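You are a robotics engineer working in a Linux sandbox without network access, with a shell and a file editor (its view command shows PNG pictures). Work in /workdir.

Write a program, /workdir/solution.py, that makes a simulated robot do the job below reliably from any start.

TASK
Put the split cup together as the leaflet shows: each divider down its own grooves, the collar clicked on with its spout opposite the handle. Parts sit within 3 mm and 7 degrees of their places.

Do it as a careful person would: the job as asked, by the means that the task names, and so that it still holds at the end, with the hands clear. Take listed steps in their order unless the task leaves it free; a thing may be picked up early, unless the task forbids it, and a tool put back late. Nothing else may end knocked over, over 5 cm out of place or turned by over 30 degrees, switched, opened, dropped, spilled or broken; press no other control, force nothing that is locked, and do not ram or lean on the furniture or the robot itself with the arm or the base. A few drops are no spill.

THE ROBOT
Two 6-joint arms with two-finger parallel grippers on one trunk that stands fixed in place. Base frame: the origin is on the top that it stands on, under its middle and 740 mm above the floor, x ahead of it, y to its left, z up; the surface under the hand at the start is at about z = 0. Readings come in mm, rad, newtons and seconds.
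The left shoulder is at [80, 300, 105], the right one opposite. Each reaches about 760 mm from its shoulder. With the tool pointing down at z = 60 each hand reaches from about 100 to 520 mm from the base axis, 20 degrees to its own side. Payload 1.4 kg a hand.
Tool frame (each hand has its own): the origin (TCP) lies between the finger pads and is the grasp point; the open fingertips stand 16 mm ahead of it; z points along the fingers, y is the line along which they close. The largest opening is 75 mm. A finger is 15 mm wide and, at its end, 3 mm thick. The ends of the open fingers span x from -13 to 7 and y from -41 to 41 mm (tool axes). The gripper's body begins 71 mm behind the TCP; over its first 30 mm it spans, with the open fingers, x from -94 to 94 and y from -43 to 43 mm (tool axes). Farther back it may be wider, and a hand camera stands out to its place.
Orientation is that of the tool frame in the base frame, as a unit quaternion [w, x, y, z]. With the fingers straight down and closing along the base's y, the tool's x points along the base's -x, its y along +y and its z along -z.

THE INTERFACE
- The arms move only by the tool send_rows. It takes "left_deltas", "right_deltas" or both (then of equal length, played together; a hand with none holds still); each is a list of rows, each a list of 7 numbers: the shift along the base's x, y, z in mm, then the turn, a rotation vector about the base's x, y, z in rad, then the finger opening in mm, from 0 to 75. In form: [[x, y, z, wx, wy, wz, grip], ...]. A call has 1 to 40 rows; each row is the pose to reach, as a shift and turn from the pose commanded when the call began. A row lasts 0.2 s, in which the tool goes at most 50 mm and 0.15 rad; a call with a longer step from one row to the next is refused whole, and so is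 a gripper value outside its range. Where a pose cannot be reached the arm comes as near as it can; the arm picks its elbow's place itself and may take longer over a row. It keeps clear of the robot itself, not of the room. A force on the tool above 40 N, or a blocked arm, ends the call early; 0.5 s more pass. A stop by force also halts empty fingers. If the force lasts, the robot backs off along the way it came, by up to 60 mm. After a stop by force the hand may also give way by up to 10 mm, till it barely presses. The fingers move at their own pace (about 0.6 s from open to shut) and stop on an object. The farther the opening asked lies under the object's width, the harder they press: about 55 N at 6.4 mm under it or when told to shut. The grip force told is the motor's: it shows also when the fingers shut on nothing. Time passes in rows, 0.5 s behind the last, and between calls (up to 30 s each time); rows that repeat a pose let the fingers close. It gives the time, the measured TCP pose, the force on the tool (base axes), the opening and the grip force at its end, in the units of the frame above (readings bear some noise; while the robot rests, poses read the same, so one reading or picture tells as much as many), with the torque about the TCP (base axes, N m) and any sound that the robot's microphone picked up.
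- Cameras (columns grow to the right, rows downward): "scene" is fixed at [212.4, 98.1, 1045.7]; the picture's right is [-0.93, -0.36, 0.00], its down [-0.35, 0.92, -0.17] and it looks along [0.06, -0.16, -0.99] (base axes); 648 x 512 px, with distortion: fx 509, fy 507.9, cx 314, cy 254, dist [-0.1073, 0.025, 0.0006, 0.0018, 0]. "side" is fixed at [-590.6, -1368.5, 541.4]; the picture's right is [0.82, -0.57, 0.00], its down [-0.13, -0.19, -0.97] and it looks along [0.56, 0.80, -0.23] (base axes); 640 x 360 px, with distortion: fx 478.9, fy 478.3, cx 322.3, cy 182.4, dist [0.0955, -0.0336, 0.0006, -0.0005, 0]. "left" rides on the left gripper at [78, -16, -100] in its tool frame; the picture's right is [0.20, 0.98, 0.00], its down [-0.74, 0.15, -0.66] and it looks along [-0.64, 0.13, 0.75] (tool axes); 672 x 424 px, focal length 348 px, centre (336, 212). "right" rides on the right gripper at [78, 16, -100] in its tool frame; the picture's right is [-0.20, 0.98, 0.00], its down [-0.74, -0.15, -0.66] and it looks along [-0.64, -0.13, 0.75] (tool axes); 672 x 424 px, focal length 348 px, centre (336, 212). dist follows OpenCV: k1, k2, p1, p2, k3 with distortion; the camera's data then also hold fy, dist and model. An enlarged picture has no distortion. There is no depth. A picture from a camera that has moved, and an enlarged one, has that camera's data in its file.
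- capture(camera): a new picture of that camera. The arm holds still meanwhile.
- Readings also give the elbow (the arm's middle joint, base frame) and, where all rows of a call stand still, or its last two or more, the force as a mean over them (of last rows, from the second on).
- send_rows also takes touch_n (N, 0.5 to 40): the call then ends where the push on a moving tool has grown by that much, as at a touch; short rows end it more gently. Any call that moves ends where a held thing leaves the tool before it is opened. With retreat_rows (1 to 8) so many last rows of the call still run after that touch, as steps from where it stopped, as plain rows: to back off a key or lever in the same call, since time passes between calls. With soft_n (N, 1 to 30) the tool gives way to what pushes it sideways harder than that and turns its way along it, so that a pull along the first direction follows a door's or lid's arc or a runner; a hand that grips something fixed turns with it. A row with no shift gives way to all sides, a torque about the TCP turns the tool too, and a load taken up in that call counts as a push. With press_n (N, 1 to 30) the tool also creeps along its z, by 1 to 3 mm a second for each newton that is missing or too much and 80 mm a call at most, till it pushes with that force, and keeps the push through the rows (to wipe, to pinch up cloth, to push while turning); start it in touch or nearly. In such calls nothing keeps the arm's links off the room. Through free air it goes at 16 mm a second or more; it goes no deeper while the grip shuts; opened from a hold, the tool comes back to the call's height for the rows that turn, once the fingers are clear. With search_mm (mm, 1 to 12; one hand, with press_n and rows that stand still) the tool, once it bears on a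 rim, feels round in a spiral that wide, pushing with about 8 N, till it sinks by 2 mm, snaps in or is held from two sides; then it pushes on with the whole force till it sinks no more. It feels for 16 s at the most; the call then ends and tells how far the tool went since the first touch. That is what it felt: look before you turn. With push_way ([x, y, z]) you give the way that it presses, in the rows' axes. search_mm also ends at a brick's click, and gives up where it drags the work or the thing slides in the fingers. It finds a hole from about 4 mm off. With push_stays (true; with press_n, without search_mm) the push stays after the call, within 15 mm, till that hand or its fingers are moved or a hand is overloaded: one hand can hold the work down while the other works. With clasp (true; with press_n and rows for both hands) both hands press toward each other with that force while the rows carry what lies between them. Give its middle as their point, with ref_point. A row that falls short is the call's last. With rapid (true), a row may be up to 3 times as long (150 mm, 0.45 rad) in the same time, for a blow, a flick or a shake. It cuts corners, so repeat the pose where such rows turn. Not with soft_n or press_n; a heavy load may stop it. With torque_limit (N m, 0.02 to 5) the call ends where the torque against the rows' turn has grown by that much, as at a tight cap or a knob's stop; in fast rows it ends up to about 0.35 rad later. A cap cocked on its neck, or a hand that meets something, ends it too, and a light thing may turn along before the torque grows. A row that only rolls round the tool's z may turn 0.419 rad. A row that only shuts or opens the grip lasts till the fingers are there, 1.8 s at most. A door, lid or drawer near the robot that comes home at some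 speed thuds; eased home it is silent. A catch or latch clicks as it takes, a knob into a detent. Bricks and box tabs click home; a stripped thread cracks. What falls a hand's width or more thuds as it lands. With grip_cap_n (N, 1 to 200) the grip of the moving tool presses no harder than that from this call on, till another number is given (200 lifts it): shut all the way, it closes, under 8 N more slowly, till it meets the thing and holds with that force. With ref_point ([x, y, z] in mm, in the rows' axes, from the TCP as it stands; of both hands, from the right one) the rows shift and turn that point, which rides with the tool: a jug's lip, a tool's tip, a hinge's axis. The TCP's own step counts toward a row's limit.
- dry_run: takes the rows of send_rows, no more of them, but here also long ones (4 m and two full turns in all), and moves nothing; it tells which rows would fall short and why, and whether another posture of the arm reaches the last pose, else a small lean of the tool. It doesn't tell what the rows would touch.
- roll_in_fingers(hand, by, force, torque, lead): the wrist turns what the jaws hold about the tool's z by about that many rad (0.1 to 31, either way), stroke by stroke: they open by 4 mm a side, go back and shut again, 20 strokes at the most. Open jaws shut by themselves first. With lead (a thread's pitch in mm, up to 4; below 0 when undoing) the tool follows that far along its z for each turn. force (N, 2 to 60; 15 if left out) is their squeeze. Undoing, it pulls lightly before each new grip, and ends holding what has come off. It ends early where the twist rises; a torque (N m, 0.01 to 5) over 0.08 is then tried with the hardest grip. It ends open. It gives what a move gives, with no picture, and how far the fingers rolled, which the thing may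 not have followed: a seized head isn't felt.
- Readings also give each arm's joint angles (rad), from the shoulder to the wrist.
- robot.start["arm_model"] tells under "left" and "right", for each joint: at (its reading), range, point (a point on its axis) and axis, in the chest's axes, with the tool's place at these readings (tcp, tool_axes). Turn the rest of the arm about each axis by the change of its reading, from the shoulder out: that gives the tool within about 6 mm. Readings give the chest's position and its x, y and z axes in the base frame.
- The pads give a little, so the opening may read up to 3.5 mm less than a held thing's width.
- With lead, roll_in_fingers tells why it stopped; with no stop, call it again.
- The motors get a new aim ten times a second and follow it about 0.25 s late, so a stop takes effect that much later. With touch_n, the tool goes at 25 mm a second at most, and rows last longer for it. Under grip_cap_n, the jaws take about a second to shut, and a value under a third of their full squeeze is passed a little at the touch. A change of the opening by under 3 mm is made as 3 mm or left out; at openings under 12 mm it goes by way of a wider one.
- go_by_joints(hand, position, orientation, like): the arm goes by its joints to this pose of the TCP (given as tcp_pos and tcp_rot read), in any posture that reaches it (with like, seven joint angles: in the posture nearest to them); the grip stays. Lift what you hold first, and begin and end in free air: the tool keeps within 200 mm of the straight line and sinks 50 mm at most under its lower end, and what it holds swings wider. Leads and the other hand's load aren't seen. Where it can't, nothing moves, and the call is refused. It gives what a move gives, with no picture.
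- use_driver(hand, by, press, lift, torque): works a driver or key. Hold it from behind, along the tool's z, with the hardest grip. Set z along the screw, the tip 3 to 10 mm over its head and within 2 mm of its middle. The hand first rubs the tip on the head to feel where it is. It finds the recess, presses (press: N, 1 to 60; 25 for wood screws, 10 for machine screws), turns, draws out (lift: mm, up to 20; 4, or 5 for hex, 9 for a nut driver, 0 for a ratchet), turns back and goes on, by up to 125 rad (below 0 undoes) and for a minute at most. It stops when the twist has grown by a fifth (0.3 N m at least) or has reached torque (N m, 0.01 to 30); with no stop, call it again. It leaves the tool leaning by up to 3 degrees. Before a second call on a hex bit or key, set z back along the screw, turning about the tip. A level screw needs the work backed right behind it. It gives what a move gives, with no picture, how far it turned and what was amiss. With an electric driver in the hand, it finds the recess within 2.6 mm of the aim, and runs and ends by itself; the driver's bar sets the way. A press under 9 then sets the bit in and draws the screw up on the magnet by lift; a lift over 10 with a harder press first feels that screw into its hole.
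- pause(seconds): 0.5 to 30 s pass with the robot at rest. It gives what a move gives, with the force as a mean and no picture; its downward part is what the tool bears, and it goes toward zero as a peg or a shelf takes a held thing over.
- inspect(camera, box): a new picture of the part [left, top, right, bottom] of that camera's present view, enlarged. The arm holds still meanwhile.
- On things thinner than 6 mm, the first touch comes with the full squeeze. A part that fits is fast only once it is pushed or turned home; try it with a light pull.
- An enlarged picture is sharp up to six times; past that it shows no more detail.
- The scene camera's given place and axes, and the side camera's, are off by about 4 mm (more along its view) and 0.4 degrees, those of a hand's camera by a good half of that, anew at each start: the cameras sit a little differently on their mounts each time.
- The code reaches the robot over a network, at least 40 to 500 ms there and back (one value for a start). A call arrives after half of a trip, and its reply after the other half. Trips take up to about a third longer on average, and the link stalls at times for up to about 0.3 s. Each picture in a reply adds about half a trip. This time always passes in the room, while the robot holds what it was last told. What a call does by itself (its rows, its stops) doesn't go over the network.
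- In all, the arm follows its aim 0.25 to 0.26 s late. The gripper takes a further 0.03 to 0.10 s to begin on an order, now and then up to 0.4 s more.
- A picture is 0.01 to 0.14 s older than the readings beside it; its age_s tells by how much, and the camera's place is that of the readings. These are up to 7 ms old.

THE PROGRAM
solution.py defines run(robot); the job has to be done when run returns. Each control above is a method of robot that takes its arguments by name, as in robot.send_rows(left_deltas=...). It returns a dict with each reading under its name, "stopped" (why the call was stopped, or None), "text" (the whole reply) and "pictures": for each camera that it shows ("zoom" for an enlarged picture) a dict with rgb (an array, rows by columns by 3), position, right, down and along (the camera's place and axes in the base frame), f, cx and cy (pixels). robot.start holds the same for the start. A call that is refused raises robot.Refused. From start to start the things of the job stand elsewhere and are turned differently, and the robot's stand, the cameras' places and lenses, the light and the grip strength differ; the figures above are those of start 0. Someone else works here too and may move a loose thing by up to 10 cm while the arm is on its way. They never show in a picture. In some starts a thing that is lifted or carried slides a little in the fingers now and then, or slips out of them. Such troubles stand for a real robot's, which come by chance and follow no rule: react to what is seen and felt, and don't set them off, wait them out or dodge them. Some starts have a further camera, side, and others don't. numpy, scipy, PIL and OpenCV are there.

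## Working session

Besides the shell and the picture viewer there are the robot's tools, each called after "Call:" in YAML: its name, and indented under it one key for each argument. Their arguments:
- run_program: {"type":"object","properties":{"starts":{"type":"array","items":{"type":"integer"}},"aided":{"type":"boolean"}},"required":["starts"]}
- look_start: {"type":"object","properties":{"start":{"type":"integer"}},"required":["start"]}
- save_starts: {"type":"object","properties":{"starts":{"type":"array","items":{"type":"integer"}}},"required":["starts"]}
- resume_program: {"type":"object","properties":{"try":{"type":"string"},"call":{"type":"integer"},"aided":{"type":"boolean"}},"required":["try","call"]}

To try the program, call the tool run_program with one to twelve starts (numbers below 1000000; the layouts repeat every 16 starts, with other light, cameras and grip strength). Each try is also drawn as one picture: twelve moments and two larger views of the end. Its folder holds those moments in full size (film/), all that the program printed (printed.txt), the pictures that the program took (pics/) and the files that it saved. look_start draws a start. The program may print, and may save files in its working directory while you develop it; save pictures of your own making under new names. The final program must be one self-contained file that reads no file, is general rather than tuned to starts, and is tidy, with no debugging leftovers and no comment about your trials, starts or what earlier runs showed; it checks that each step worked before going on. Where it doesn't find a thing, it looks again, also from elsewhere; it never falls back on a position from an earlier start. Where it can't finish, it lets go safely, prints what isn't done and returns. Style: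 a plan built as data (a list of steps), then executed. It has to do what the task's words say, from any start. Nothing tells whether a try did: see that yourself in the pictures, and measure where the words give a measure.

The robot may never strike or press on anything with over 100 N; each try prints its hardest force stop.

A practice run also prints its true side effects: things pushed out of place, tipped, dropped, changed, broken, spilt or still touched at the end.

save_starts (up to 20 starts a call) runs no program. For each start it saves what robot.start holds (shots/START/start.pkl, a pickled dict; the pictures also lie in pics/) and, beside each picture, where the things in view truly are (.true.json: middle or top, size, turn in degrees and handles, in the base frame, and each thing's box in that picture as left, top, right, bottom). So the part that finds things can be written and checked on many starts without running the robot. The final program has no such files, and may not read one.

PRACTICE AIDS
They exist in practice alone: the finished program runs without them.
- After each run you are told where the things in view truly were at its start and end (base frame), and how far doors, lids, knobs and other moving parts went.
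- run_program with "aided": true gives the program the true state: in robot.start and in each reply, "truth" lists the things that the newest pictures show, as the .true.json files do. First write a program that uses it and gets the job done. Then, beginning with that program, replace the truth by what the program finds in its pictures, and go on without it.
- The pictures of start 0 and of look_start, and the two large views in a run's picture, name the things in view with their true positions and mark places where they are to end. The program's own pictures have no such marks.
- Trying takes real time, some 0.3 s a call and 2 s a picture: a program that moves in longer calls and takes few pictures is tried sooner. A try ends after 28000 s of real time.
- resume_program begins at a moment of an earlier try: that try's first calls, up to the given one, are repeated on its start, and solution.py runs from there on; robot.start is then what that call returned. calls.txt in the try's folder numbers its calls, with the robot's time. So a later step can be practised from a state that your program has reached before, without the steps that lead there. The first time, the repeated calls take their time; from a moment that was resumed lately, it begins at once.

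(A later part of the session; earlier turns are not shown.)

```bash
cd /workdir && cat src/f_room.py src/g_find.py src/h_bench.py
```

```text
# ---------------------------------------------------------------- keeping clear

ARM_GAP = 20.0
PARKING = {'left': np.radians(45), 'right': np.radians(-75)}


def post(radius, top):
    return np.vstack([circle(radius, z, 12)[:-1] for z in (-50, top)])


def parked(arm, bearing):
    return pose((*arm.base + 190 * heading(bearing), 215), hand_axes(bearing, np.radians(25)))


class Thing:
    """A thing that stands on the table or rides with a carrier: another thing or a hand."""

    def __init__(self, name, shape):
        self.name, self.shape = name, shape
        self.carrier = self.offset = self.stand = None
        self.times_lost = 0

    @property
    def frame(self):
        return self.offset if self.carrier is None else self.carrier.frame @ self.offset

    @property
    def ground(self):
        """The lowest of the things that carry this one."""
        return self.carrier.ground if isinstance(self.carrier, Thing) else self

    @property
    def lies(self):
        return tilt_of(self.frame) > 0.8

    def put(self, frame, carrier=None):
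        self.carrier, self.offset = carrier, squared(frame if carrier is None else inv(carrier.frame) @ frame)

    def rests_on(self, other):
        return self.carrier is other or isinstance(self.carrier, Thing) and self.carrier.rests_on(other)


class Room:
    """What the arms have to keep clear of."""

    def __init__(self, arms, things):
        self.arms, self.things = arms, things
        strut = np.vstack([circle(22, 60, 12) + (6, 0, 0), circle(22, 700, 12) - (215, 0, 0)])
        self.fixed = [post(54, 46), post(40, 86), strut, *[post(50, 130) + (*arm.base, 0) for arm in arms]]
        self.rests = {arm: arm.posture(parked(arm, PARKING[arm.side])) for arm in arms}
        self.random = np.random.default_rng(0)

    def partner(self, arm):
        return self.arms[arm is self.arms[0]]

    def pieces(self, without=()):
        return self.fixed + [apply(thing.frame, thing.shape.bulk) for thing in self.things.values()
                             if thing.offset is not None and thing.carrier not in self.arms and thing not in without]

    @staticmethod
    def clearance(centres, radii, solid):
        """How far each ball is from the table and the solid."""
        distance = np.minimum(solid.distance(centres.reshape(-1, 3)).reshape(centres.shape[:2]), centres[..., 2])
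        distance[:, 0] = np.inf
        return distance - radii

    def from_partner(self, arm, centres, radii, postures=None):
        """How far each ball is from the other arm, as it stands or in the given postures."""
        partner = self.partner(arm)
        others, sizes = partner.balls(partner.joints if postures is None else postures)
        apart = np.linalg.norm(centres[:, :, None, None] - others, axis=-1) - sizes
        return apart.min(axis=(2, 3)) - radii - ARM_GAP

    @staticmethod
    def spread(arm, corners, pace=1.0):
        """Postures from corner to corner, one for each row."""
        path = []
        for a, b in zip(corners, corners[1:]):
            if np.array_equal(a, b):
                continue
            tools = arm.tools(np.linspace(a, b, 9))
            shift = np.linalg.norm(np.diff(tools[:, :3, 3], axis=0), axis=1).max() * 8
            angle = max(np.linalg.norm(gap(*pair)[1]) for pair in zip(tools, tools[1:])) * 8
            path += [*np.linspace(a, b, int(max(shift / 36, angle / 0.12) / pace) + 2)[1:], b]
        return path[:-1]

    @staticmethod
    def exits(arm, joints):
        """Postures above this one, and one with the hand drawn in."""
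        hand = arm.true_pose(joints)
        frames = [arm.relaxed(moved(hand, (0, 0, rise)), joints) for rise in (30, 60, 100, 150)]
        frames.append(parked(arm, np.arctan2(*(hand[:2, 3] - arm.base)[::-1])))
        postures = [arm.posture(frame, joints) for frame in frames]
        return [joints] + [posture for posture in postures if posture is not None]

    def detours(self, arm, start, end):
        """Batches of ways between two postures, the plainest first."""
        yield [np.array([start, end])]
        yield [np.array([start, *vias, end]) for vias in itertools.product(self.exits(arm, start), self.exits(arm, end))]
        for count, size in ((1, 0.12), (2, 0.12), (1, 0.3), (2, 0.25), (3, 0.35)):
            shares = np.sort(self.random.uniform(-0.1, 1.1, (150, count, 1)).clip(0, 1), axis=1)
            noise = self.random.normal(0, size, (150, count, 6)) * (1, 1, 1, 1, 0.4, 0.3)
            vias = np.clip(start + shares * (end - start) + noise, arm.limits[:, 0] + 0.05, arm.limits[:, 1] - 0.05)
            yield [np.array([start, *via, end]) for via in vias]

    def routes(self, arm, end):
        """Corners of clear ways to a posture, the roomy and short ones first."""
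        solid, start = Solid(self.pieces()), arm.joints

        def free_room(path):
            centres, radii = arm.balls(path)
            return centres, np.minimum(self.clearance(centres, radii, solid), self.from_partner(arm, centres, radii))

        ends, at_ends = free_room(np.array([start, end]))

        def clear(path, margin):
            centres, room = free_room(path)
            near_ends = at_ends - 2 + 0.2 * np.linalg.norm(centres[:, None] - ends, axis=-1)
            return (room >= np.minimum(near_ends.min(axis=1), margin)).all()

        for margin in (28, 15, 4):
            for ways in self.detours(arm, start, end):
                for corners in sorted(ways, key=lambda way: np.linalg.norm(np.diff(way, axis=0), axis=1).sum()):
                    path = np.vstack([np.linspace(a, b, int(np.abs(b - a).max() / 0.025) + 2)
                                      for a, b in zip(corners, corners[1:])])
                    if clear(path[::7], margin) and clear(path, margin):
                        yield corners

    def travel(self, arm, end):
        """Takes the arm to a posture along a clear way. Tells whether there was one."""
        if np.abs(end - arm.joints).max() < 0.04:
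            return True
        for corners in itertools.islice(self.routes(arm, end), 10):
            path = self.spread(arm, corners, 0.6 if len(arm.load) else 1.0)
            sketch = arm.tools(np.array(path[::-1][::len(path) // 38 + 1][::-1]))
            if 'short' not in arm.robot.dry_run(**arm.rows(sketch))['text']:
                arm.follow_free(path)
                return True
        return False


# ---------------------------------------------------------------- finding things on the table

CELL = 3.0
GRID = np.stack(np.meshgrid(np.arange(60, 800, CELL), np.arange(-600, 450, CELL)), axis=-1)

# How a thing may rest on the table and how it then looks from above: its tint, at which height, and between
# which radii it has that tint and has not.
Look = namedtuple('Look', 'rest tint level filled blanks')
UPRIGHT = np.eye(4)


def lying(shape, *spins):
    """The pose of a shape that is turned over and lies on the table with its middle over the origin."""
    axes = np.linalg.multi_dot([np.eye(3), *map(turn, spins)])
    return pose((*-(axes @ shape.middle)[:2], -(shape.bulk @ axes[2]).min()), axes)


ON_FACE, ON_BACK = (np.pi / 2, 0, 0), (0, np.pi / 2, 0)
LOOKS = {
    LEAFLET: [Look(UPRIGHT, 'bright', 130, (0, 130), [(300, 330)])],
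    COLLAR: [Look(UPRIGHT, 'warm', 12, (45, 58), [(0, 36), (75, 90)])],
    RACK: [Look(UPRIGHT, 'coloured', 30, (0, 65), [(125, 145)])],
    HOLDER: [Look(UPRIGHT, 'warm', 20, (0, 20), [(42, 60)])],
    CUP: [Look(UPRIGHT, 'fine', 60, (44, 60), [(0, 25), (72, 84)])],
    HANDLE: [Look(UPRIGHT, 'dark', 35, (0, 18), [(50, 68)]),
             Look(lying(HANDLE, ON_FACE, (0, 0, 0.066)), 'dark', 15, (18, 30), [(52, 68)]),
             Look(lying(HANDLE, ON_BACK), 'dark', 35, (0, 18), [(50, 68)])],
    COMB: [Look(lying(COMB, ON_BACK), 'dark', 5, (0, 13), [(36, 50)])],
    **{shape: [Look(lying(shape, ON_FACE), 'coloured', 3, (0, 34), [(80, 95)])] for shape in DIVIDERS.values()},
}


def mean_over(image, radii):
    offsets = np.arange(-110, 111) * CELL
    distance = np.hypot(*np.meshgrid(offsets, offsets))
    kernel = ((distance >= radii[0]) & (distance <= radii[1])).astype(np.float32)
    return cv2.filter2D(image.astype(np.float32), -1, kernel / kernel.sum(), borderType=cv2.BORDER_CONSTANT)


def free_pixels(view, pieces):
    """A mask of the picture without what these convex pieces cover."""
    free = np.ones(view.rgb.shape[:2], np.uint8)
    for piece in pieces:
        ahead = piece[(piece - view.eye) @ view.frame[:3, 2] > 30]
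        if len(ahead) > 2:
            cv2.fillConvexPoly(free, cv2.convexHull(view.project(ahead).astype(np.int32)), 0)
    return cv2.erode(free, np.ones((9, 9), np.uint8)).astype(np.float32)


def tinted(view, pixels, shown, tint):
    """How much each spot has this tint, compared with the table's own colour."""
    tones = sample(np.log(view.rgb.astype(np.float32) + 10), pixels)
    tones = np.where(shown[..., None], tones - np.median(tones[shown], axis=0), 0).astype(np.float32)
    light = tones.mean(axis=2)
    around = cv2.medianBlur(np.clip(128 + 100 * light, 0, 255).astype(np.uint8), 61) / 100 - 1.28
    amount = {
        'bright': (light - 0.1) / 0.4,
        'coloured': (np.ptp(tones, axis=2) - 0.2) / 0.3,
        'warm': (tones[..., 0] - tones[..., 2] - 0.2) / 0.4,
        'dark': (around - light - 0.1) / 0.4,
        'fine': np.abs(light - cv2.GaussianBlur(light, (0, 0), 2)) / 0.06 - 0.2,
    }[tint]
    return np.clip(amount, 0, 1).astype(np.float32) * shown


def likely_places(view, look, known, count):
    """The spots that look most like the thing, leaving out what the known pieces account for."""
    _, tint, level, filled, blanks = look
    pixels = view.project(np.dstack([GRID, np.full(GRID.shape[:2], level)]))
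    shown = view.within(pixels) & (sample(free_pixels(view, known), pixels) > 0.5)
    if not shown.any():
        return []
    amount = tinted(view, pixels, shown, tint)
    score = mean_over(amount, filled)
    for blank in blanks:
        score -= mean_over(amount, blank) / (mean_over(shown, blank) + 0.05) / len(blanks)
    spots = []
    while len(spots) < count and score.max() > 0.1:
        row, column = np.unravel_index(score.argmax(), score.shape)
        cv2.circle(score, (int(column), int(row)), int(max(0.7 * filled[1], 40) / CELL), -1, -1)
        spots.append(np.array([*GRID[row, column], level]))
    return spots


def standing(view, shape, guesses, reach, covers=(), grain=1.5):
    """The best place on the table for a shape near the guesses, and the share of its edges found there."""
    results, up = [(guesses[0], 0.0)], np.abs(guesses[0][2, :3]) > 0.9
    spread = np.r_[np.where(up, 0.05, 20), np.where(up, 0.3, 1e-4)]
    for _, guess, start, end in search(view, shape, guesses, reach, covers, grain):
        level = apply(guess, shape.middle)[2]
        shift = view.on_level(end, level)[0] - view.on_level(start, level)[0]
        results.append(fit([view], shape, moved(guess, shift), spread, covers, np.array([2.0, 1.0, 0.5]) * grain / 1.5))
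    return max(results, key=lambda result: result[1])


HUES = {'pink': 325, 'teal': 170, 'purple': 255}


def colour_at(view, points):
    """Which of the dividers' colours shows at these points, or None."""
    seen = sample(view.rgb, view.project(points)[None]).astype(np.float32)
    hue, saturation, _ = cv2.cvtColor(seen / 255, cv2.COLOR_RGB2HSV)[0].T
    votes = {name: np.mean((np.abs(hue - wanted) < 30) & (saturation > 0.25)) for name, wanted in HUES.items()}
    best = max(votes, key=votes.get)
    return best if votes[best] > 0.08 else None


# ---------------------------------------------------------------- the bench: where things are, and looking at them

SHAPES = {'leaflet': LEAFLET, 'collar': COLLAR, 'rack': RACK, 'holder': HOLDER, 'handle': HANDLE, 'cup': CUP,
          'comb': COMB, 'purple divider': DIVIDERS['purple'],
          **{f'{which} {colour} divider': DIVIDERS[colour] for colour in ('teal', 'pink') for which in ('first', 'second')}}
LOOSE, FIXED = ('leaflet', 'collar', 'handle', 'cup'), ('rack', 'holder')
BALL = unit(box((-1, 0, 1), (-1, 0, 1), (-1, 0, 1)))
TAB = box(range(-12, 13, 4), range(-4, 5), range(88, 108, 4))
FREE = (10, 10, 10, 0.06, 0.06, 0.06)


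class Lost(Trouble):
    """A thing is not where it was thought to be."""


class Bench:
    def __init__(self, robot):
        self.robot = robot
        self.arms = [Arm(robot, side) for side in ('left', 'right')]
        self.things = {name: Thing(name, shape) for name, shape in SHAPES.items()}
        self.room = Room(self.arms, self.things)
        self.scene = View(robot.start['pictures']['scene'])

    def whole(self, thing):
        """The shape of a thing with all that rests on it."""
        return thing.shape.joined([(other.shape, inv(thing.frame) @ other.frame)
                                   for other in self.things.values() if other.rests_on(thing)])

    def covers(self, thing):
        """What may hide a thing: the hands and the other things."""
        others = [other for other in self.things.values()
                  if other.offset is not None and other is not thing and not other.rests_on(thing)]
        return ([(hand_solid(arm.width), arm.frame, 2.0) for arm in self.arms]
                + [(other.shape.solid, other.frame, 0.4) for other in others]
                + [(CUP_WALL, other.frame, 0.0) for other in others if other.shape is CUP])

    # -- pictures

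    def lens(self, arm):
        """The geometry of a hand's camera as it stands now, or of the scene camera."""
        if arm is None:
            return self.scene
        view = copy.copy(arm.camera)
        view.frame = arm.frame @ arm.mount
        return view

    def picture(self, arm, points=None, margin=0.0):
        """A new picture from a hand or the scene camera, enlarged to the points with a margin in mm."""
        lens, camera = self.lens(arm), arm.side if arm else 'scene'
        if points is None:
            view = View(self.robot.capture(camera=camera)['pictures'][camera])
        else:
            pixels, pad = lens.project(points), margin * lens.scale(points.mean(axis=0))
            low = np.clip(pixels.min(axis=0) - pad, 0, lens.size - 60)
            high = np.clip(pixels.max(axis=0) + pad, low + 40, lens.size)
            view = View(self.robot.inspect(camera=camera, box=[int(n) for n in (*low, *high)])['pictures']['zoom'])
        if arm:
            view.frame = arm.frame @ inv(arm.read) @ view.frame
        return view

    # -- finding

    def find(self, name, view, arm=None):
        """Seeks a thing around where it last was, then all over a picture of the table. Tells whether it was found."""
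        thing = self.things[name]
        riders = [other for other in self.things.values() if other.rests_on(thing)]
        shape, known = self.whole(thing) if riders else thing.shape, self.room.pieces([thing, *riders])
        for other in self.arms:
            centres, radii = other.balls(other.joints)
            known += [centre + BALL * (radius + 8) for centre, radius in zip(centres[0], radii) if other is not arm]
        yaws = np.radians(np.arange(0, 360, 8))
        if name == 'cup' and thing.offset is not None:
            yaws = yaw_of(thing.frame) + np.radians(np.arange(-88, 89, 8))
        last = [] if thing.offset is None else [(thing.frame[:3, 3], 25), (thing.frame[:3, 3], 110)]
        best, best_share = None, LEAST_SHARE
        for handicap, look in zip((0, 0.04, 0.08), LOOKS[thing.shape]):
            for spot, reach in last + [(spot, 25) for spot in likely_places(view, look, known, 4)]:
                if best_share > SURE_SHARE:
                    break
                guesses = [upright(*spot[:2], 0, yaw) @ look.rest for yaw in yaws]
                if name == 'leaflet':
                    frame, share = standing(view, shape, guesses, reach + 65, grain=6)
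                else:
                    close = self.picture(arm, np.vstack([apply(guess, shape.bulk) for guess in guesses[::3]]), reach)
                    frame, share = standing(close, shape, guesses, reach, grain=2)
                if share - handicap > best_share:
                    best, best_share = frame, share - handicap
        if best is not None:
            thing.put(best)
        return best is not None

    def read_rack(self, arm=None):
        """Tells the dividers in the rack by their colours and takes each one's place. Tells whether all were there."""
        rack = self.things['rack']
        view = self.picture(arm, apply(rack.frame, box((-60, 60), (-100, 100), (0, 116))), 5)
        for thing in self.things.values():
            if thing.carrier is rack:
                thing.carrier = thing.offset = None
        for slot in RACK_SLOTS:
            frame = rack.frame @ pose((0, slot, 8))
            colour = colour_at(view, apply(frame, TAB))
            waiting = [thing for thing in self.things.values() if thing.offset is None and thing.shape is DIVIDERS.get(colour)]
            if waiting:
                leans = [frame @ pose(axes=turn((lean, 0, 0))) for lean in (-0.035, 0.035)]
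                fits = [fit([view], waiting[0].shape, lean, (0.3, 0.3, 0.02, 0.003, 0.003, 0.001), self.covers(waiting[0]))
                        for lean in leans]
                waiting[0].put(max(fits, key=lambda result: result[1])[0], rack)
        return sum(thing.carrier is rack for thing in self.things.values()) == len(RACK_SLOTS)

    def move(self, arm, end, near=()):
        """Takes an arm to a posture. The other is parked first if it bars the way, or is near the further postures."""
        if end is None:
            raise Trouble(f'the {arm.side} arm cannot reach there')
        partner = self.room.partner(arm)
        crowded = (self.room.from_partner(arm, *arm.balls(end)).min() < 5
                   or len(near) and self.room.from_partner(arm, *arm.balls(near)).min() < 25)
        if crowded or not self.room.travel(arm, end):
            self.room.travel(partner, self.room.rests[partner])
            if not self.room.travel(arm, end):
                raise Trouble(f'there is no clear way for the {arm.side} arm')

    def park(self, arm, bearing=None):
        self.move(arm, self.room.rests[arm] if bearing is None else arm.posture(parked(arm, bearing)))

    def draw_back(self):
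        """Pulls both hands straight back and up from where they start, and swings them aside."""
        for arm in self.arms:
            ahead = np.arctan2(*(arm.read[:2, 3] - arm.base)[::-1])
            arm.follow_free(self.room.spread(arm, [arm.joints, arm.posture(parked(arm, ahead)), self.room.rests[arm]]))

    def survey(self, names):
        """Finds things from above; what is hidden there is sought with the arms elsewhere, then with the hands' cameras.
        A thing that is not on the table is taken to be back in its stand."""
        for side, bearing, own_camera in LOOKOUTS:
            arm = self.arms[side]
            self.park(self.room.partner(arm))
            self.park(arm, bearing)
            eye = arm if own_camera else None
            view = self.picture(eye)
            names = [name for name in sorted(names, key=list(SHAPES).index)
                     if not self.find(name, view, eye) or name == 'rack' and not self.read_rack(eye)]
            if set(names) <= {'leaflet'}:
                return
        for thing in [self.things[name] for name in names if name != 'leaflet']:
            if thing.stand is None:
                raise Trouble(f'the {thing.name} is nowhere to be seen')
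            thing.put(*thing.stand)

    def take_stock(self):
        self.draw_back()
        self.survey(LOOSE + FIXED)
        holder = self.things['holder']
        self.things['comb'].put(holder.frame @ pose((0, 0, 8)), holder)
        for thing in self.things.values():
            if thing.carrier:
                thing.stand = thing.frame, thing.carrier

    # -- measuring with a hand's camera

    def by_colours(self, view, rack, seen):
        """One slot looks like the next, so the dividers' colours decide between a pose of the rack and those beside it."""
        def agreement(result):
            return result[1] + 0.2 * sum(DIVIDERS.get(colour_at(view, apply(result[0] @ thing.offset, TAB))) is thing.shape
                                         for thing in self.things.values() if thing.carrier is rack)

        shape, covers = self.whole(rack), self.covers(rack)
        return max([fit([view], shape, seen @ pose((0, shift, 0)), FREE, covers) for shift in RACK_SLOTS[1:-1]], key=agreement)

    def take_bearings(self, arm, thing, view):
        """Finds a standing thing in a hand's picture. If the hand has moved since its last look, that tells
        where the hand truly is; if not, where the thing has got to. Less is asked of a thing that is hard to see."""
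        shape, covers, frame = self.whole(thing), self.covers(thing), thing.frame
        least = LEAST_SHARE_NEAR - 0.04 * min(thing.times_lost, 3)
        if arm.way_since_learning() < 0.005:
            seen, share = standing(view, shape, [moved(frame, spin=(0, 0, yaw)) for yaw in (0, -0.07, 0.07)], 15, covers, 1)
            if share > least:
                thing.ground.put(seen @ inv(frame) @ thing.ground.frame)
                return
        else:
            count = 2 if arm.learned_at is not None else 4
            rolls = [rolled(view, frame, apply(frame, shape.middle), 0.05 * k) for k in range(-count, count + 1)]
            seen, share = sighted(view, shape, rolls, 22 + 15 * arm.way_since_learning(), FREE, covers, swing=True)
            if thing.shape is RACK:
                seen, share = self.by_colours(view, thing, seen)
            true = frame @ inv(seen) @ arm.frame
            shift, spin = gap(arm.frame, true)
            limit = 24 if thing.ground.name in LOOSE and arm.learned_at is not None else 58
            if share > least and np.linalg.norm(shift) < limit and np.linalg.norm(spin) < 0.06 + limit / 400:
                arm.learn(true)
                return
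        thing.times_lost += 1
        raise Lost(f'the {thing.name} is not where it was')

    def look_at(self, arm, thing):
        margin = 12 + 17 * arm.way_since_learning()
        self.take_bearings(arm, thing, self.picture(arm, apply(thing.frame, self.whole(thing).points), margin))


# Which arm goes to which bearing for a look, and whether its own camera or the scene camera takes it.
LOOKOUTS = [(1, None, False), (1, 0.9, False), (1, 0.5, True), (1, -0.4, True), (0, -0.7, True), (1, None, False)]
```

```bash
cd /workdir && cat src/i_job.py
```

```text
# ---------------------------------------------------------------- how each part is handled

# A grasp has a name, the tool's pose in the part's frame, and the opening before, while and after holding.
Grasp = namedtuple('Grasp', 'name frame opening width let_go')
# grasps serve to fit a part, rescues likewise once it lies on the table, spare ones only to shift it or stand it up.
# turns: the ways round in which it fits.
# heights: above its seat, where it arrives, is lined up, is checked and is let go.
# guides: its points that enter first; slack: how far off they may be lined up, along its x and y.
# lead_in: how far along its x the middle of the way in lies from its seat.
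# own_look: whether the holding hand's camera can see it and its seat; play: how it may lie off in the hand.
Handling = namedtuple('Handling', 'grasps rescues spare turns heights guides slack lead_in own_look play',
                      defaults=(0.0, False, FREE))
LIFT = 31.0


def grasps_at(point, bearings, pitches, *openings, using=(0, 0, PADS)):
    """Grasps that put the fingers' pads, or another of their points, on a point of the part."""
    return [Grasp((point, bearing, pitch), pose(point, hand_axes(*np.radians((bearing, pitch)))) @ inv(pose(using)),
                  *openings) for pitch in pitches for bearing in bearings]


def edge_pinches(point, bearing, pitches, *openings):
    """Grasps on the edges of a flat part that lies on the table, with the fingertips' lowest corner on a point."""
    return (grasps_at(point, (bearing,), pitches, *openings, using=(-5, 0, TIPS))
            + grasps_at(point, (bearing + 180,), [-pitch for pitch in pitches], *openings, using=(5, 0, TIPS)))


def band_grasps():
    """Grasps across the collar's band."""
    return [grasp for angle in (60, -60, 90, -90, 125, -125) for grasp in
            grasps_at((*51.5 * heading(np.radians(angle)), 13), (angle + 90, angle - 90), (0, 20, 38), 40, 13, 34)]


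def handle_upends():
    """Grasps that hold a fallen handle so that it can be stood up."""
    return (grasps_at((0, 0, 55), (90,), (-45, -52), OPEN, 56, OPEN)
            + grasps_at((0, 0, 55), (-90,), (56, 62), OPEN, 56, OPEN))


def handle_shifts():
    """Grasps for a handle that stands awkwardly or has fallen over."""
    on_side = turn((-np.pi / 2, 0, 0))
    return [*grasps_at((-20, 0, 49), (0, 180), (-12, -24), 50, 18, 40),
            *grasps_at((-20, 0, 45), (0,), (60, 70), 50, 18, 40),
            *grasps_at((0, 0, 49), (90, -90), (0, 20), OPEN, 56, OPEN),
            *handle_upends(),
            *edge_pinches((0, -8, 32), -90, (90, 70), OPEN, 56, OPEN),
            *edge_pinches((-21, -8, 32), -90, (90,), 34, 14, 34),
            *[Grasp(('bar', yaw, z), pose((2, -8, z), on_side @ hand_axes(yaw, 0)) @ pose((0, 0, -TIPS)), 34, 11, 34)
              for yaw in (0, np.pi) for z in (5.5, 58)]]


def flange_presses(angle):
    """The open fingertips on the collar's flange, leaning outward so that they bear as near its middle as they can."""
    point = (*33 * heading(np.radians(angle)), 14)
    return grasps_at(point, (angle,), (20, 12, 30), OPEN, OPEN, OPEN, using=(0, 0, TIPS))


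DIVIDER_HANDLING = Handling(
    grasps=grasps_at((0, 0, 100), (0, 180), (45, 52, 60), 30, 3, 10),
    rescues=edge_pinches((0, -1, 97), -90, (60, 70), 50, 30, 44),
    spare=edge_pinches((0, -1, 97), -90, (90,), 50, 30, 44),
    turns=(0, 180), heights=(112, 96, 72, 1), guides=box((-45, 45), (0,), (0,)), slack=(2.0, 1.4))
HANDLING = {
    **{name: DIVIDER_HANDLING for name in SHAPES if 'divider' in name},
    'handle': Handling(
        grasps=grasps_at((-20, 0, 49), (0, 180), (0, 15, 30, 45), 50, 18, 40),
        rescues=handle_upends(), spare=handle_shifts(),
        turns=(0,), heights=(100, 80, 66, 48, 0), guides=box((23,), (-8, 8), (0,)), slack=(0.9, 1.8), lead_in=1.5),
    'collar': Handling(
        grasps=grasps_at((63, 0, 22), (180, 0), (0, 12, 24, 36), 72, 46, 65),
        rescues=[], spare=band_grasps(),
        turns=(0,), heights=(40, 15, 2, 1), guides=box((-53, 53), (0,), (0,)), slack=(1.6, 1.6), own_look=True),
    'comb': Handling(
        grasps=grasps_at((0, 0, 25), (90, -90), (0, 12, 25, 40), 30, 5, 16),
        rescues=edge_pinches((2, 0, 25), 0, (60, 70), 60, 38, 50),
        spare=edge_pinches((2, 0, 25), 0, (90,), 60, 38, 50),
        turns=(0, 180), heights=(40, 19, 5, 0), guides=box((0,), (-17, 17), (0,)), slack=(1.8, 1.0), own_look=True,
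        play=(2, 2, 2, 0.02, 0.002, 0.002)),
}
Way = namedtuple('Way', 'leeway arm grasp frame')
AMPLE = 11.0
NEAR_BASE = 175.0


def bearing_of(hand):
    return yaw_of(hand @ pose(axes=DOWN))


class Planner:
    """Chooses arms, grasps and places."""

    def __init__(self, room):
        self.room, self.setbacks = room, Counter()

    @staticmethod
    def postures(arm, hold, rise):
        """The arm backed off from a hold, at it, and raised from it; None if one is out of reach."""
        raised = arm.posture(moved(hold, (0, 0, rise)))
        at = None if raised is None else arm.posture(hold, raised)
        back = None if at is None else arm.posture(arm.backed(hold, seed=at), at)
        return None if back is None else np.array([back, at, raised])

    def leeway(self, arm, hold, rise, opening, solid):
        """The least room, in mm, that the arm has for working at a hold."""
        postures = self.postures(arm, hold, rise)
        if postures is None:
            return -np.inf
        balls = arm.balls(postures, opening)
        room = np.minimum(self.room.clearance(*balls, solid),
                          self.room.from_partner(arm, *balls, self.room.rests[self.room.partner(arm)]) - 8)
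        room[:, FINGERTIP_BALLS] += 16
        least = min(room[:, :ARM_BALLS].min(), 120 * min(map(arm.room, postures)),
                    26 * (postures[:, ELBOW].min() - ELBOW_STRAIGHT) ** 2)
        if least > 2 and np.linalg.norm(hold[:2, 3] - arm.base) < NEAR_BASE:
            nearer = arm.posture(moved(hold, (*8 * unit(arm.base - hold[:2, 3]), 0)), postures[1], room=-1)
            if nearer is None or arm.meets_body([*postures, nearer]):
                return -np.inf
        return least

    def ways(self, grasps):
        return [Way(AMPLE, arm, grasp, None) for arm in self.room.arms for grasp in grasps]

    def holds(self, part, frames, ways, fitting=False):
        """Those of the ways that also serve for the part at one of these poses, the best first."""
        solid, handling, found = Solid(self.room.pieces([part])), HANDLING[part.name], []
        for (before, arm, grasp, _), frame in itertools.product(ways, frames):
            needs = (handling.heights[0], grasp.let_go) if fitting else (LIFT, grasp.opening)
            leeway = self.leeway(arm, frame @ grasp.frame, *needs, solid)
            found.append(Way(min(before, leeway, AMPLE - 3 * self.setbacks[part, arm, grasp.name]), arm, grasp, frame))
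        return sorted([way for way in found if way.leeway > 2], key=lambda way: -way.leeway)

    def free_spots(self, part, way, margin=20, rest=None):
        """Poses on the table where a part could rest for being taken in this way."""
        solid, rest = Solid(self.room.pieces([part])), LOOKS[part.shape][0].rest if rest is None else rest
        size = np.linalg.norm(apply(rest, part.shape.bulk)[:, :2], axis=1).max()
        swings, bearings = np.radians((0, 30, -30, 60, -60, 90, -90)), np.radians(sorted(range(-90, 91, 10), key=abs))
        for swing, distance, bearing in itertools.product(swings, (300, 250, 350, 400, 450), bearings):
            x, y = way.arm.base + distance * heading(bearing)
            if (x > 130 and abs(y) < 430 and np.linalg.norm((x, y) - self.room.partner(way.arm).base) > NEAR_BASE + 20
                    and solid.distance([(x, y, 15), (x, y, 60)]).min() > size + margin):
                yield upright(x, y, 0, bearing + swing - bearing_of(rest @ way.grasp.frame)) @ rest

    def spot_for(self, part, firsts, finals, wanted, rest=None):
        """One of the first ways with a spot to which it can shift the part, for one of the final ways to take it."""
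        for margin, final in itertools.product((20, 10), finals if firsts else []):
            for spot in self.free_spots(part, final, margin, rest):
                second = self.holds(part, [spot], [final._replace(leeway=AMPLE)])
                first = self.holds(part, [spot], firsts) if second and second[0].leeway >= max(wanted, 10) else []
                if first and first[0].leeway >= wanted:
                    return first[0]
        return None

    def choose(self, part, seats):
        """The way to take a part, and whether that leads to its seat or only to a spot where it can be taken anew."""
        handling = HANDLING[part.name]
        ways = self.ways(handling.rescues if part.lies and part.name not in LOOSE else handling.grasps)
        here = self.holds(part, [part.frame], ways)
        direct = self.holds(part, seats, here, fitting=True)
        finals = self.holds(part, seats, ways, fitting=True)[:3]
        if direct and (direct[0].leeway > min(8, finals[0].leeway - 2) or part.carrier):
            return direct[0], True
        spare = self.holds(part, [part.frame], self.ways(handling.spare))
        for wanted, firsts in ((AMPLE, here), (7, here), (AMPLE, spare), (7, spare), (2, here + spare)):
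            way = self.spot_for(part, [way for way in firsts if way.leeway >= wanted], finals, wanted)
            if way:
                return way, False
        if direct:
            return direct[0], True
        if part.lies and part.name in LOOSE:
            rest = max((look.rest for look in LOOKS[part.shape]), key=lambda rest: rest[2, :3] @ part.frame[2, :3])
            way = (self.spot_for(part, here + spare, ways, 2)
                   or self.spot_for(part, here + spare, self.ways(handling.rescues), 2, rest))
            if way:
                return way, False
        raise Trouble(f'neither arm can take the {part.name} to its place')

    def onward(self, part, seats, way):
        """The same for a part that is held already."""
        held = [way._replace(leeway=AMPLE, grasp=way.grasp._replace(frame=inv(part.offset)))]
        direct = self.holds(part, seats, held, fitting=True)
        if direct:
            return direct[0], True
        finals = self.holds(part, seats, self.ways(HANDLING[part.name].grasps), fitting=True)[:3]
        way = self.spot_for(part, held, finals, 2) if part.name in LOOSE else None
        if way is None:
            raise Trouble(f'the {part.name} cannot be brought to its place')
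        return way, False

    def place_for(self, part, way):
        """Somewhere on the table to leave a held part."""
        held = way._replace(leeway=AMPLE, grasp=way.grasp._replace(name=None, frame=inv(part.offset)))
        for spot in self.free_spots(part, held):
            if self.holds(part, [spot], [held]):
                return spot
        raise Trouble(f'there is no place for the {part.name}')

    def presses(self, collar):
        """Ways to press on the collar's flange clear of its spout, those that lean away from their arm first."""
        def awkwardness(way):
            hold = way.frame @ way.grasp.frame
            return abs(wrap(bearing_of(hold) - np.arctan2(*(hold[:2, 3] - way.arm.base)[::-1]))) - 0.1 * way.leeway

        return sorted([way for angle in (0, 90, -90, 120, -120, 150, -150, 180)
                       for way in self.holds(collar, [collar.frame], self.ways(flange_presses(angle)))[:1]], key=awkwardness)

    @staticmethod
    def sights(part, base, seat):
        """Points that have to be in view while a part is lined up over its seat."""
        hover = base.frame @ seat @ pose((0, 0, HANDLING[part.name].heights[1]))
        return np.vstack([apply(frame, shape.points[np.linspace(0, len(shape.points) - 1, 30).astype(int)])
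                          for shape, frame in ((part.shape, hover), (base.shape, base.frame))])

    def merits(self, arm, joints, sights, bearing, postures):
        """How well the arm's camera, in each posture, shows these points, of a part that lies along the bearing."""
        tools, lens = arm.tools(joints), copy.copy(arm.camera)
        lens.frame = arm.mount
        local = (sights - tools[:, None, :3, 3]) @ tools[:, :3, :3]
        shown = lens.within(lens.project(local), 25)
        sight = (*sights.mean(axis=0)[:2], RIM + 10) - (tools @ arm.mount)[:, :3, 3]
        askew = np.abs(np.sin(np.arctan2(sight[:, 1], sight[:, 0]) - bearing))
        merits = (-25 * np.abs(askew - 0.85) - 0.08 * np.abs(np.linalg.norm(sight, axis=1) - 280)
                  - 25 * np.abs(unit(sight)[:, 2] + 0.58))
        hopeful = np.flatnonzero((shown.mean(axis=1) > 0.8) & (askew > 0.4))
        hopeful = hopeful[np.argsort(-merits[hopeful])[:400]]
        result = np.full(len(joints), -np.inf)
        if len(hopeful):
            hidden = hand_solid(OPEN).hides(local[hopeful].reshape(-1, 3), arm.mount[:3, 3], 3.0).reshape(len(hopeful), -1)
            balls = arm.balls(joints[hopeful], OPEN)
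            room = np.minimum(self.room.clearance(*balls, Solid(self.room.pieces())),
                              self.room.from_partner(arm, *balls, postures)).min(axis=1)
            result[hopeful] = merits[hopeful] + np.where(room > 12, room.clip(0, 35), -np.inf) + 80 * (shown[hopeful] & ~hidden).mean(axis=1)
        return result

    def lookout(self, arm, sights, bearing, postures):
        """A posture from which the arm's camera watches the other hand work, from the side; its present one if that will do."""
        toward = sights.mean(axis=0)[:2] - arm.base
        middle = np.array([arm.swing(toward), 0.0, 1.7, 0.8, 1.57, 0.0])
        joints = middle + self.room.random.uniform(-1, 1, (20000, 6)) * (1.3, 1.3, 1.2, 0.7, 0.8, 1.3)
        for size in (0.15, 0.08, 0.04, 0):
            joints = np.clip(joints, arm.limits[:, 0] + 0.1, arm.limits[:, 1] - 0.1)
            merits = self.merits(arm, joints, sights, bearing, postures)
            best = joints[np.argsort(-merits)[:12]]
            joints = np.vstack([best, np.repeat(best, 30, axis=0) + self.room.random.normal(0, size, (360, 6))])
        present = self.merits(arm, arm.joints[None], sights, bearing, postures)[0]
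        if np.isinf(merits.max()):
            return None
        return arm.joints if present > merits.max() - 12 else best[0]
```

```bash
cd /workdir && cat src/j_work.py
```

```text
# ---------------------------------------------------------------- the work

IN_HAND = (0.4, 0.4, 0.4, 0.004, 0.004, 0.004)
UNMOVED = (0.15, 0.15, 0.15, 0.002, 0.002, 0.002)
ATTEMPTS = 6


def flat_on_pads(offset, middle):
    """A part's pose in the hand, turned so that its faces lie flat between the pads."""
    across = np.abs(offset[1, :3]).argmax()
    pivot = apply(offset, middle)
    return pose(pivot, turn(np.cross(offset[:3, across] * np.sign(offset[1, across]), (0, 1, 0)))) @ pose(-pivot) @ offset


class Worker:
    def __init__(self, bench):
        self.bench, self.room, self.planner = bench, bench.room, Planner(bench.room)
        self.watcher = self.way = self.goal = None

    # -- taking and leaving

    def postures(self, arm, hold, rise):
        postures = self.planner.postures(arm, hold, rise)
        if postures is None:
            raise Trouble(f'the {arm.side} arm cannot reach there')
        return postures

    def approach(self, arm, part, grasp):
        """Brings the hand before a grasp, by what its camera shows. A hand that has not looked yet stays farther off."""
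        hold = part.frame @ grasp.frame
        postures = self.postures(arm, hold, LIFT)
        afar = arm.posture(arm.backed(hold, BACK_OFF + 40), postures[0]) if arm.learned_at is None else None
        arm.opening = grasp.opening
        self.bench.move(arm, postures[0] if afar is None else afar, postures)
        for _ in range(4):
            self.bench.look_at(arm, part if part.name in LOOSE else part.ground)
            before = arm.backed(part.frame @ grasp.frame)
            if np.linalg.norm(gap(arm.frame, before)[0]) < 6:
                break
            arm.glide(before)

    @staticmethod
    def hold(arm, part, frame):
        part.put(frame, arm)
        arm.load = apply(part.offset, part.shape.points[::len(part.shape.points) // 70])

    def take(self, arm, part, grasp):
        self.approach(arm, part, grasp)
        for each in self.room.arms:
            each.heard = ''
        hold = part.frame @ grasp.frame
        top = apply(part.carrier.frame, part.carrier.shape.bulk)[:, 2].max() if part.carrier else 0
        lift = max(top + 12 - part.frame[2, 3], LIFT)
        arm.glide(hold @ pose((0, 0, -20)))
        for _ in range(3):
            arm.glide(hold, 7)
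            if np.linalg.norm(gap(arm.frame, hold)[0]) < 2:
                break
        if part.lies and part.name not in LOOSE:
            arm.follow(arm.line(moved(hold, (0, 0, -8)), 2), touch_n=12)
        arm.grip(0)
        if abs(arm.width - grasp.width) > 3.5 or arm.width < 0.5:
            part.put(part.frame, part.carrier if part.stand is None else None)
            arm.grip(grasp.opening)
            arm.glide(arm.backed(arm.frame))
            raise Lost(f'the fingers missed the {part.name}')
        self.hold(arm, part, arm.frame @ flat_on_pads(inv(arm.frame) @ part.frame, part.shape.middle))
        arm.glide(moved(arm.frame, (0, 0, lift)), 6)

    @staticmethod
    def let_go(arm, part, grasp, frame, carrier=None):
        arm.load = arm.load[:0]
        arm.grip(grasp.let_go)
        part.put(frame, carrier)
        arm.glide(arm.backed(arm.frame), 8)

    def set_down(self, arm, part, grasp, spot):
        postures = self.postures(arm, spot @ inv(part.offset), LIFT)
        self.bench.move(arm, postures[-1], postures)
        arm.glide(moved(spot, (0, 0, 12)) @ inv(part.offset), 7)
        arm.follow(arm.line(moved(spot, (0, 0, -5)) @ inv(part.offset), 2), touch_n=12)
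        self.let_go(arm, part, grasp, spot)

    # -- measuring

    def post_watcher(self, arm, part, base, seat, postures):
        """Sets an arm's camera to watch a seat, if there is room for that beside the other arm's postures."""
        bearing = bearing_of(base.frame @ seat @ HANDLING[part.name].grasps[0].frame)
        lookout = self.planner.lookout(arm, self.planner.sights(part, base, seat), bearing, postures)
        self.watcher = None if lookout is None else arm
        if self.watcher:
            arm.opening = OPEN
            self.bench.move(arm, lookout)
            self.bench.look_at(arm, base)
        return lookout

    def views_of(self, eyes, part, base):
        """Pictures of a part from these hands, each placed by the thing that the part goes on."""
        for eye in eyes:
            self.bench.look_at(eye, base)
        return [self.bench.picture(eye, apply(part.frame, part.shape.bulk), 18) for eye in eyes]

    def gauge(self, arm, part, base, entered=False):
        """Measures how the held part lies. Once it has entered its seat, only a clearly better pose counts."""
        handling, lens = HANDLING[part.name], self.bench.lens(arm)
        eyes = [self.watcher] if self.watcher else []
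        if not eyes or handling.own_look and lens.within(lens.project(apply(base.frame, base.shape.points))).mean() > 0.6:
            eyes.append(arm)
        views, covers = self.views_of(eyes, part, base), self.bench.covers(part)
        guesses = [arm.frame @ pose((0, 0, PADS), turn((0, angle, 0))) @ pose((0, 0, -PADS)) @ part.offset
                   for angle in (0, -0.08, 0.08, -0.17, 0.17, -0.3, 0.3)]
        spread = np.minimum(handling.play, IN_HAND) if entered or len(views) > 1 else handling.play
        results = []
        for first, other in zip(views, views[::-1]):
            frame, share = sighted(first, part.shape, guesses, 22, spread, covers)
            if other is not first:
                frame, _ = sighted(other, part.shape, [frame], 10, spread, covers)
                frame, share = fit(views, part.shape, frame, handling.play, covers)
            results.append((frame, share))
        if entered:
            frame, share = fit(views, part.shape, part.frame, UNMOVED, covers, FINE)
            results.append((frame, share + 0.08))
        frame, share = max(results, key=lambda result: result[1])
        if share < LEAST_SHARE_HELD:
            raise Trouble(f'the {part.name} cannot be made out in the hand')
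        self.hold(arm, part, frame)

    @staticmethod
    def miss(part, seat, height):
        """How far the part is off its line over the seat, in units of its slack, and how far above a height."""
        handling = HANDLING[part.name]
        off = apply(inv(seat) @ part.frame, handling.guides) - handling.guides
        return np.linalg.norm(off[:, :2] / handling.slack, axis=1).max(), off[:, 2].mean() - height

    def is_seated(self, part, base):
        """Looks whether a part that was let go stands upright in its place, and notes its height if it is stuck above."""
        seat = inv(base.frame) @ part.frame
        for arm in self.room.arms:
            if self.watcher is None:
                self.post_watcher(arm, part, base, seat, self.room.partner(arm).joints)
        if self.watcher is None:
            raise Trouble(f'there is no place from which to see the {part.name}')
        views, covers = self.views_of([self.watcher], part, base), self.bench.covers(part)
        (_, share), *raised = [fit(views, part.shape, moved(part.frame, (0, 0, rise)), IN_HAND, covers, FINE)
                               for rise in (0, *range(5, 36, 3))]
        frame, other = max(raised, key=lambda result: result[1])
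        if other > max(share + 0.1, LEAST_SHARE_NEAR) and gap(part.frame, frame)[0][2] > 3:
            part.put(frame, base)
            return False
        if share < LEAST_SHARE_SEATED:
            part.put(flattened(part.frame) @ LOOKS[part.shape][0].rest)
            raise Lost(f'the {part.name} is not in its place')
        leaning = [fit(views, part.shape, part.frame @ pose(axes=turn((0, lean, 0))), IN_HAND, covers, FINE)[1]
                   for lean in (-0.12, 0.12)]
        return max(leaning) < max(share + 0.04, LEAST_SHARE_NEAR)

    # -- fitting

    def bring(self, arm, part, base, seat):
        """Carries the held part over its seat, with the other hand's camera watching if there is room for that."""
        handling, partner = HANDLING[part.name], self.room.partner(arm)
        postures = self.postures(arm, base.frame @ seat @ inv(part.offset), handling.heights[0])
        lookout = self.post_watcher(partner, part, base, seat, postures)
        if lookout is None and not handling.own_look:
            raise Trouble(f'there is no place from which to watch the {part.name}')
        arrival = arm.posture(moved(base.frame @ seat @ inv(part.offset), (0, 0, handling.heights[0])))
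        self.bench.move(arm, arrival, () if self.watcher else postures)
        if self.watcher and not self.room.travel(partner, lookout):
            raise Trouble(f'there is no clear way for the {partner.side} arm')
        self.gauge(arm, part, base)

    def line_up(self, arm, part, base, seat):
        hover = HANDLING[part.name].heights[1]
        for attempt in range(16):
            arm.ease(base.frame @ seat @ pose((0, 0, hover + 2 * (attempt == 0))) @ inv(part.offset), (0, 0, 15))
            allowed = 1 + 0.04 * attempt
            if self.miss(part, base.frame @ seat, hover)[0] < allowed or attempt == 0:
                self.gauge(arm, part, base)
                if self.miss(part, base.frame @ seat, hover)[0] < allowed:
                    return
        raise Trouble(f'the {part.name} cannot be lined up')

    def lower(self, arm, part, base, seat):
        """Lowers the lined-up part in stages, making up for what the soft arm falls short. Tells whether it entered."""
        *checks, last = HANDLING[part.name].heights[2:]
        for height in (*checks, last):
            above = 0.0
            for _ in range(2):
                arm.follow(arm.line(base.frame @ seat @ pose((0, 0, height - above)) @ inv(part.offset), 3), touch_n=15)
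                if height in checks:
                    self.gauge(arm, part, base, entered=True)
                aside, above = self.miss(part, base.frame @ seat, height)
                if not 2.5 < above < (7 if height in checks else 15):
                    break
            if (above > 4.5 or aside > 3) if height in checks else (above > 15 or aside > 6):
                return False
        return True

    def draw_out(self, arm, part, seat):
        below = -self.miss(part, seat, HANDLING[part.name].heights[0])[1]
        arm.follow(arm.line(moved(arm.frame, (0, 0, below)), 5))

    def insert(self, arm, part, base, seat):
        """Puts the part in. A camera judges depth worst, so each new go aims a little nearer to it or farther."""
        handling, eye = HANDLING[part.name], self.bench.lens(self.watcher or arm).eye
        away = np.clip(-2.5 * unit(apply(inv(base.frame @ seat), eye)[:2]), np.negative(handling.slack), handling.slack)
        for depth in (0, 1, 0, -1, 0):
            aim = seat @ pose((*depth * away + (handling.lead_in, 0), 0))
            try:
                self.line_up(arm, part, base, aim)
                if self.lower(arm, part, base, aim):
                    return
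            except Trouble:
                self.draw_out(arm, part, base.frame @ seat)
                raise
            self.draw_out(arm, part, base.frame @ seat)
            self.gauge(arm, part, base)
        raise Trouble(f'the {part.name} does not go in')

    def fit_part(self, step):
        """Takes a part to its seat, by way of a spot on the table where no one grasp will do."""
        part, base = self.bench.things[step.part], self.bench.things[step.base]
        for _ in range(6):
            if part.carrier is base and abs(part.offset[2, 3] - step.seat[2, 3]) < 1 and self.is_seated(part, base):
                return
            seats = [base.frame @ step.seat @ upright(0, 0, 0, np.radians(angle)) for angle in HANDLING[part.name].turns]
            held = part.carrier in self.room.arms
            self.way, final = self.planner.onward(part, seats, self.way) if held else self.planner.choose(part, seats)
            _, arm, grasp, target = self.way
            seat = inv(base.frame) @ target
            self.goal = (base, seat) if final else None
            if not held:
                self.take(arm, part, grasp)
            if final:
                self.bring(arm, part, base, seat)
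                self.insert(arm, part, base, seat)
                self.let_go(arm, part, grasp, base.frame @ seat, base)
            else:
                self.set_down(arm, part, grasp, target)
                self.bench.survey([part.name])
        raise Trouble(f'the {part.name} does not come to its place')

    def click_on(self, step):
        """Presses on the collar's flange with the open fingertips until it is heard to snap."""
        part, base = self.bench.things[step.part], self.bench.things[step.base]
        for self.way in self.planner.presses(part)[:3]:
            _, arm, grasp, _ = self.way
            if not self.heard('snap'):
                self.approach(arm, part, grasp)
                arm.glide(moved(part.frame @ grasp.frame, (0, 0, 20)))
                for _ in range(4):
                    arm.ease(moved(part.frame @ grasp.frame, (0, 0, 7)), (0, 0, 12))
                    if np.linalg.norm(gap(arm.frame, part.frame @ grasp.frame)[0][:2]) < 2:
                        break
                arm.follow(arm.line(part.frame @ grasp.frame, 2))
                arm.press((12, 20, 25, 29, 33))
                arm.glide(arm.relaxed(moved(arm.frame, (0, 0, 30))))
        if not self.heard('snap'):
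            raise Trouble(f'the {part.name} does not click on')
        part.put(base.frame @ step.seat, base)

    def heard(self, sound):
        return any(sound in arm.heard for arm in self.room.arms)

    # -- going through the plan

    def note_fall(self, arm, part):
        """Takes a part that left the fingers to be in its seat if it was over that, or else on the table below."""
        arm.load = arm.load[:0]
        base, seat = self.goal or (None, None)
        if base and np.linalg.norm(gap(part.frame, base.frame @ seat)[0][:2]) < 6:
            part.put(base.frame @ seat, base)
        else:
            part.put(flattened(part.frame) @ LOOKS[part.shape][0].rest)

    def regroup(self):
        """Gets the arms out of the way and finds the loose things anew."""
        self.watcher, things = None, self.bench.things.values()
        for part, arm in [(part, part.carrier) for part in things if part.carrier in self.room.arms]:
            if arm.width < 0.5:
                self.note_fall(arm, part)
            else:
                self.hold(arm, part, arm.frame @ inv(self.way.grasp.frame))
        self.bench.survey([thing.name for thing in things if thing.carrier is None and thing.name not in FIXED])
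        for arm in self.room.arms:
            arm.learned_at = None

    def carry_out(self, step):
        for attempt in range(ATTEMPTS):
            try:
                if attempt:
                    self.regroup()
                return step.action(self, step)
            except Trouble as trouble:
                if attempt == ATTEMPTS - 1:
                    raise
                print(f'Trying again: {trouble}.')
                if self.way and not isinstance(trouble, (Lost, Dropped)):
                    self.planner.setbacks[self.bench.things[step.part], self.way.arm, self.way.grasp.name] += 1

    def finish(self):
        """Puts down what is still held and parks both arms, as far as that can be done safely."""
        for arm in self.room.arms:
            try:
                for part in self.bench.things.values():
                    if part.carrier is arm:
                        self.set_down(arm, part, self.way.grasp, self.planner.place_for(part, self.way))
                self.bench.park(arm)
            except (Trouble, self.bench.robot.Refused) as trouble:
                print(f'The {arm.side} arm stays where it is: {trouble}.')


Step = namedtuple('Step', 'action part base seat')
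FLOOR = 5.2
PLAN = [
    Step(Worker.fit_part, 'purple divider', 'cup', pose((0, 0, FLOOR))),
    Step(Worker.fit_part, 'first teal divider', 'cup', pose((0, GROOVE_PITCH, FLOOR))),
    Step(Worker.fit_part, 'second teal divider', 'cup', pose((0, -GROOVE_PITCH, FLOOR))),
    Step(Worker.fit_part, 'first pink divider', 'cup', pose((0, 2 * GROOVE_PITCH, FLOOR))),
    Step(Worker.fit_part, 'second pink divider', 'cup', pose((0, -2 * GROOVE_PITCH, FLOOR))),
    Step(Worker.fit_part, 'handle', 'cup', pose((-82.75, 0, 18.8))),
    Step(Worker.fit_part, 'collar', 'cup', pose((0, 0, 86.2))),
    Step(Worker.click_on, 'collar', 'cup', pose((0, 0, 84.9))),
    Step(Worker.fit_part, 'comb', 'collar', pose((62, 0, 14))),
]


def run(robot):
    worker, to_do = Worker(Bench(robot)), list(PLAN)
    try:
        worker.bench.take_stock()
        while to_do:
            worker.carry_out(to_do[0])
            to_do.pop(0)
    except (Trouble, robot.Refused) as trouble:
        print(f'Stopped: {trouble}. Not done: ' + ', '.join(dict.fromkeys(step.part for step in to_do)) + '.')
    worker.finish()
```

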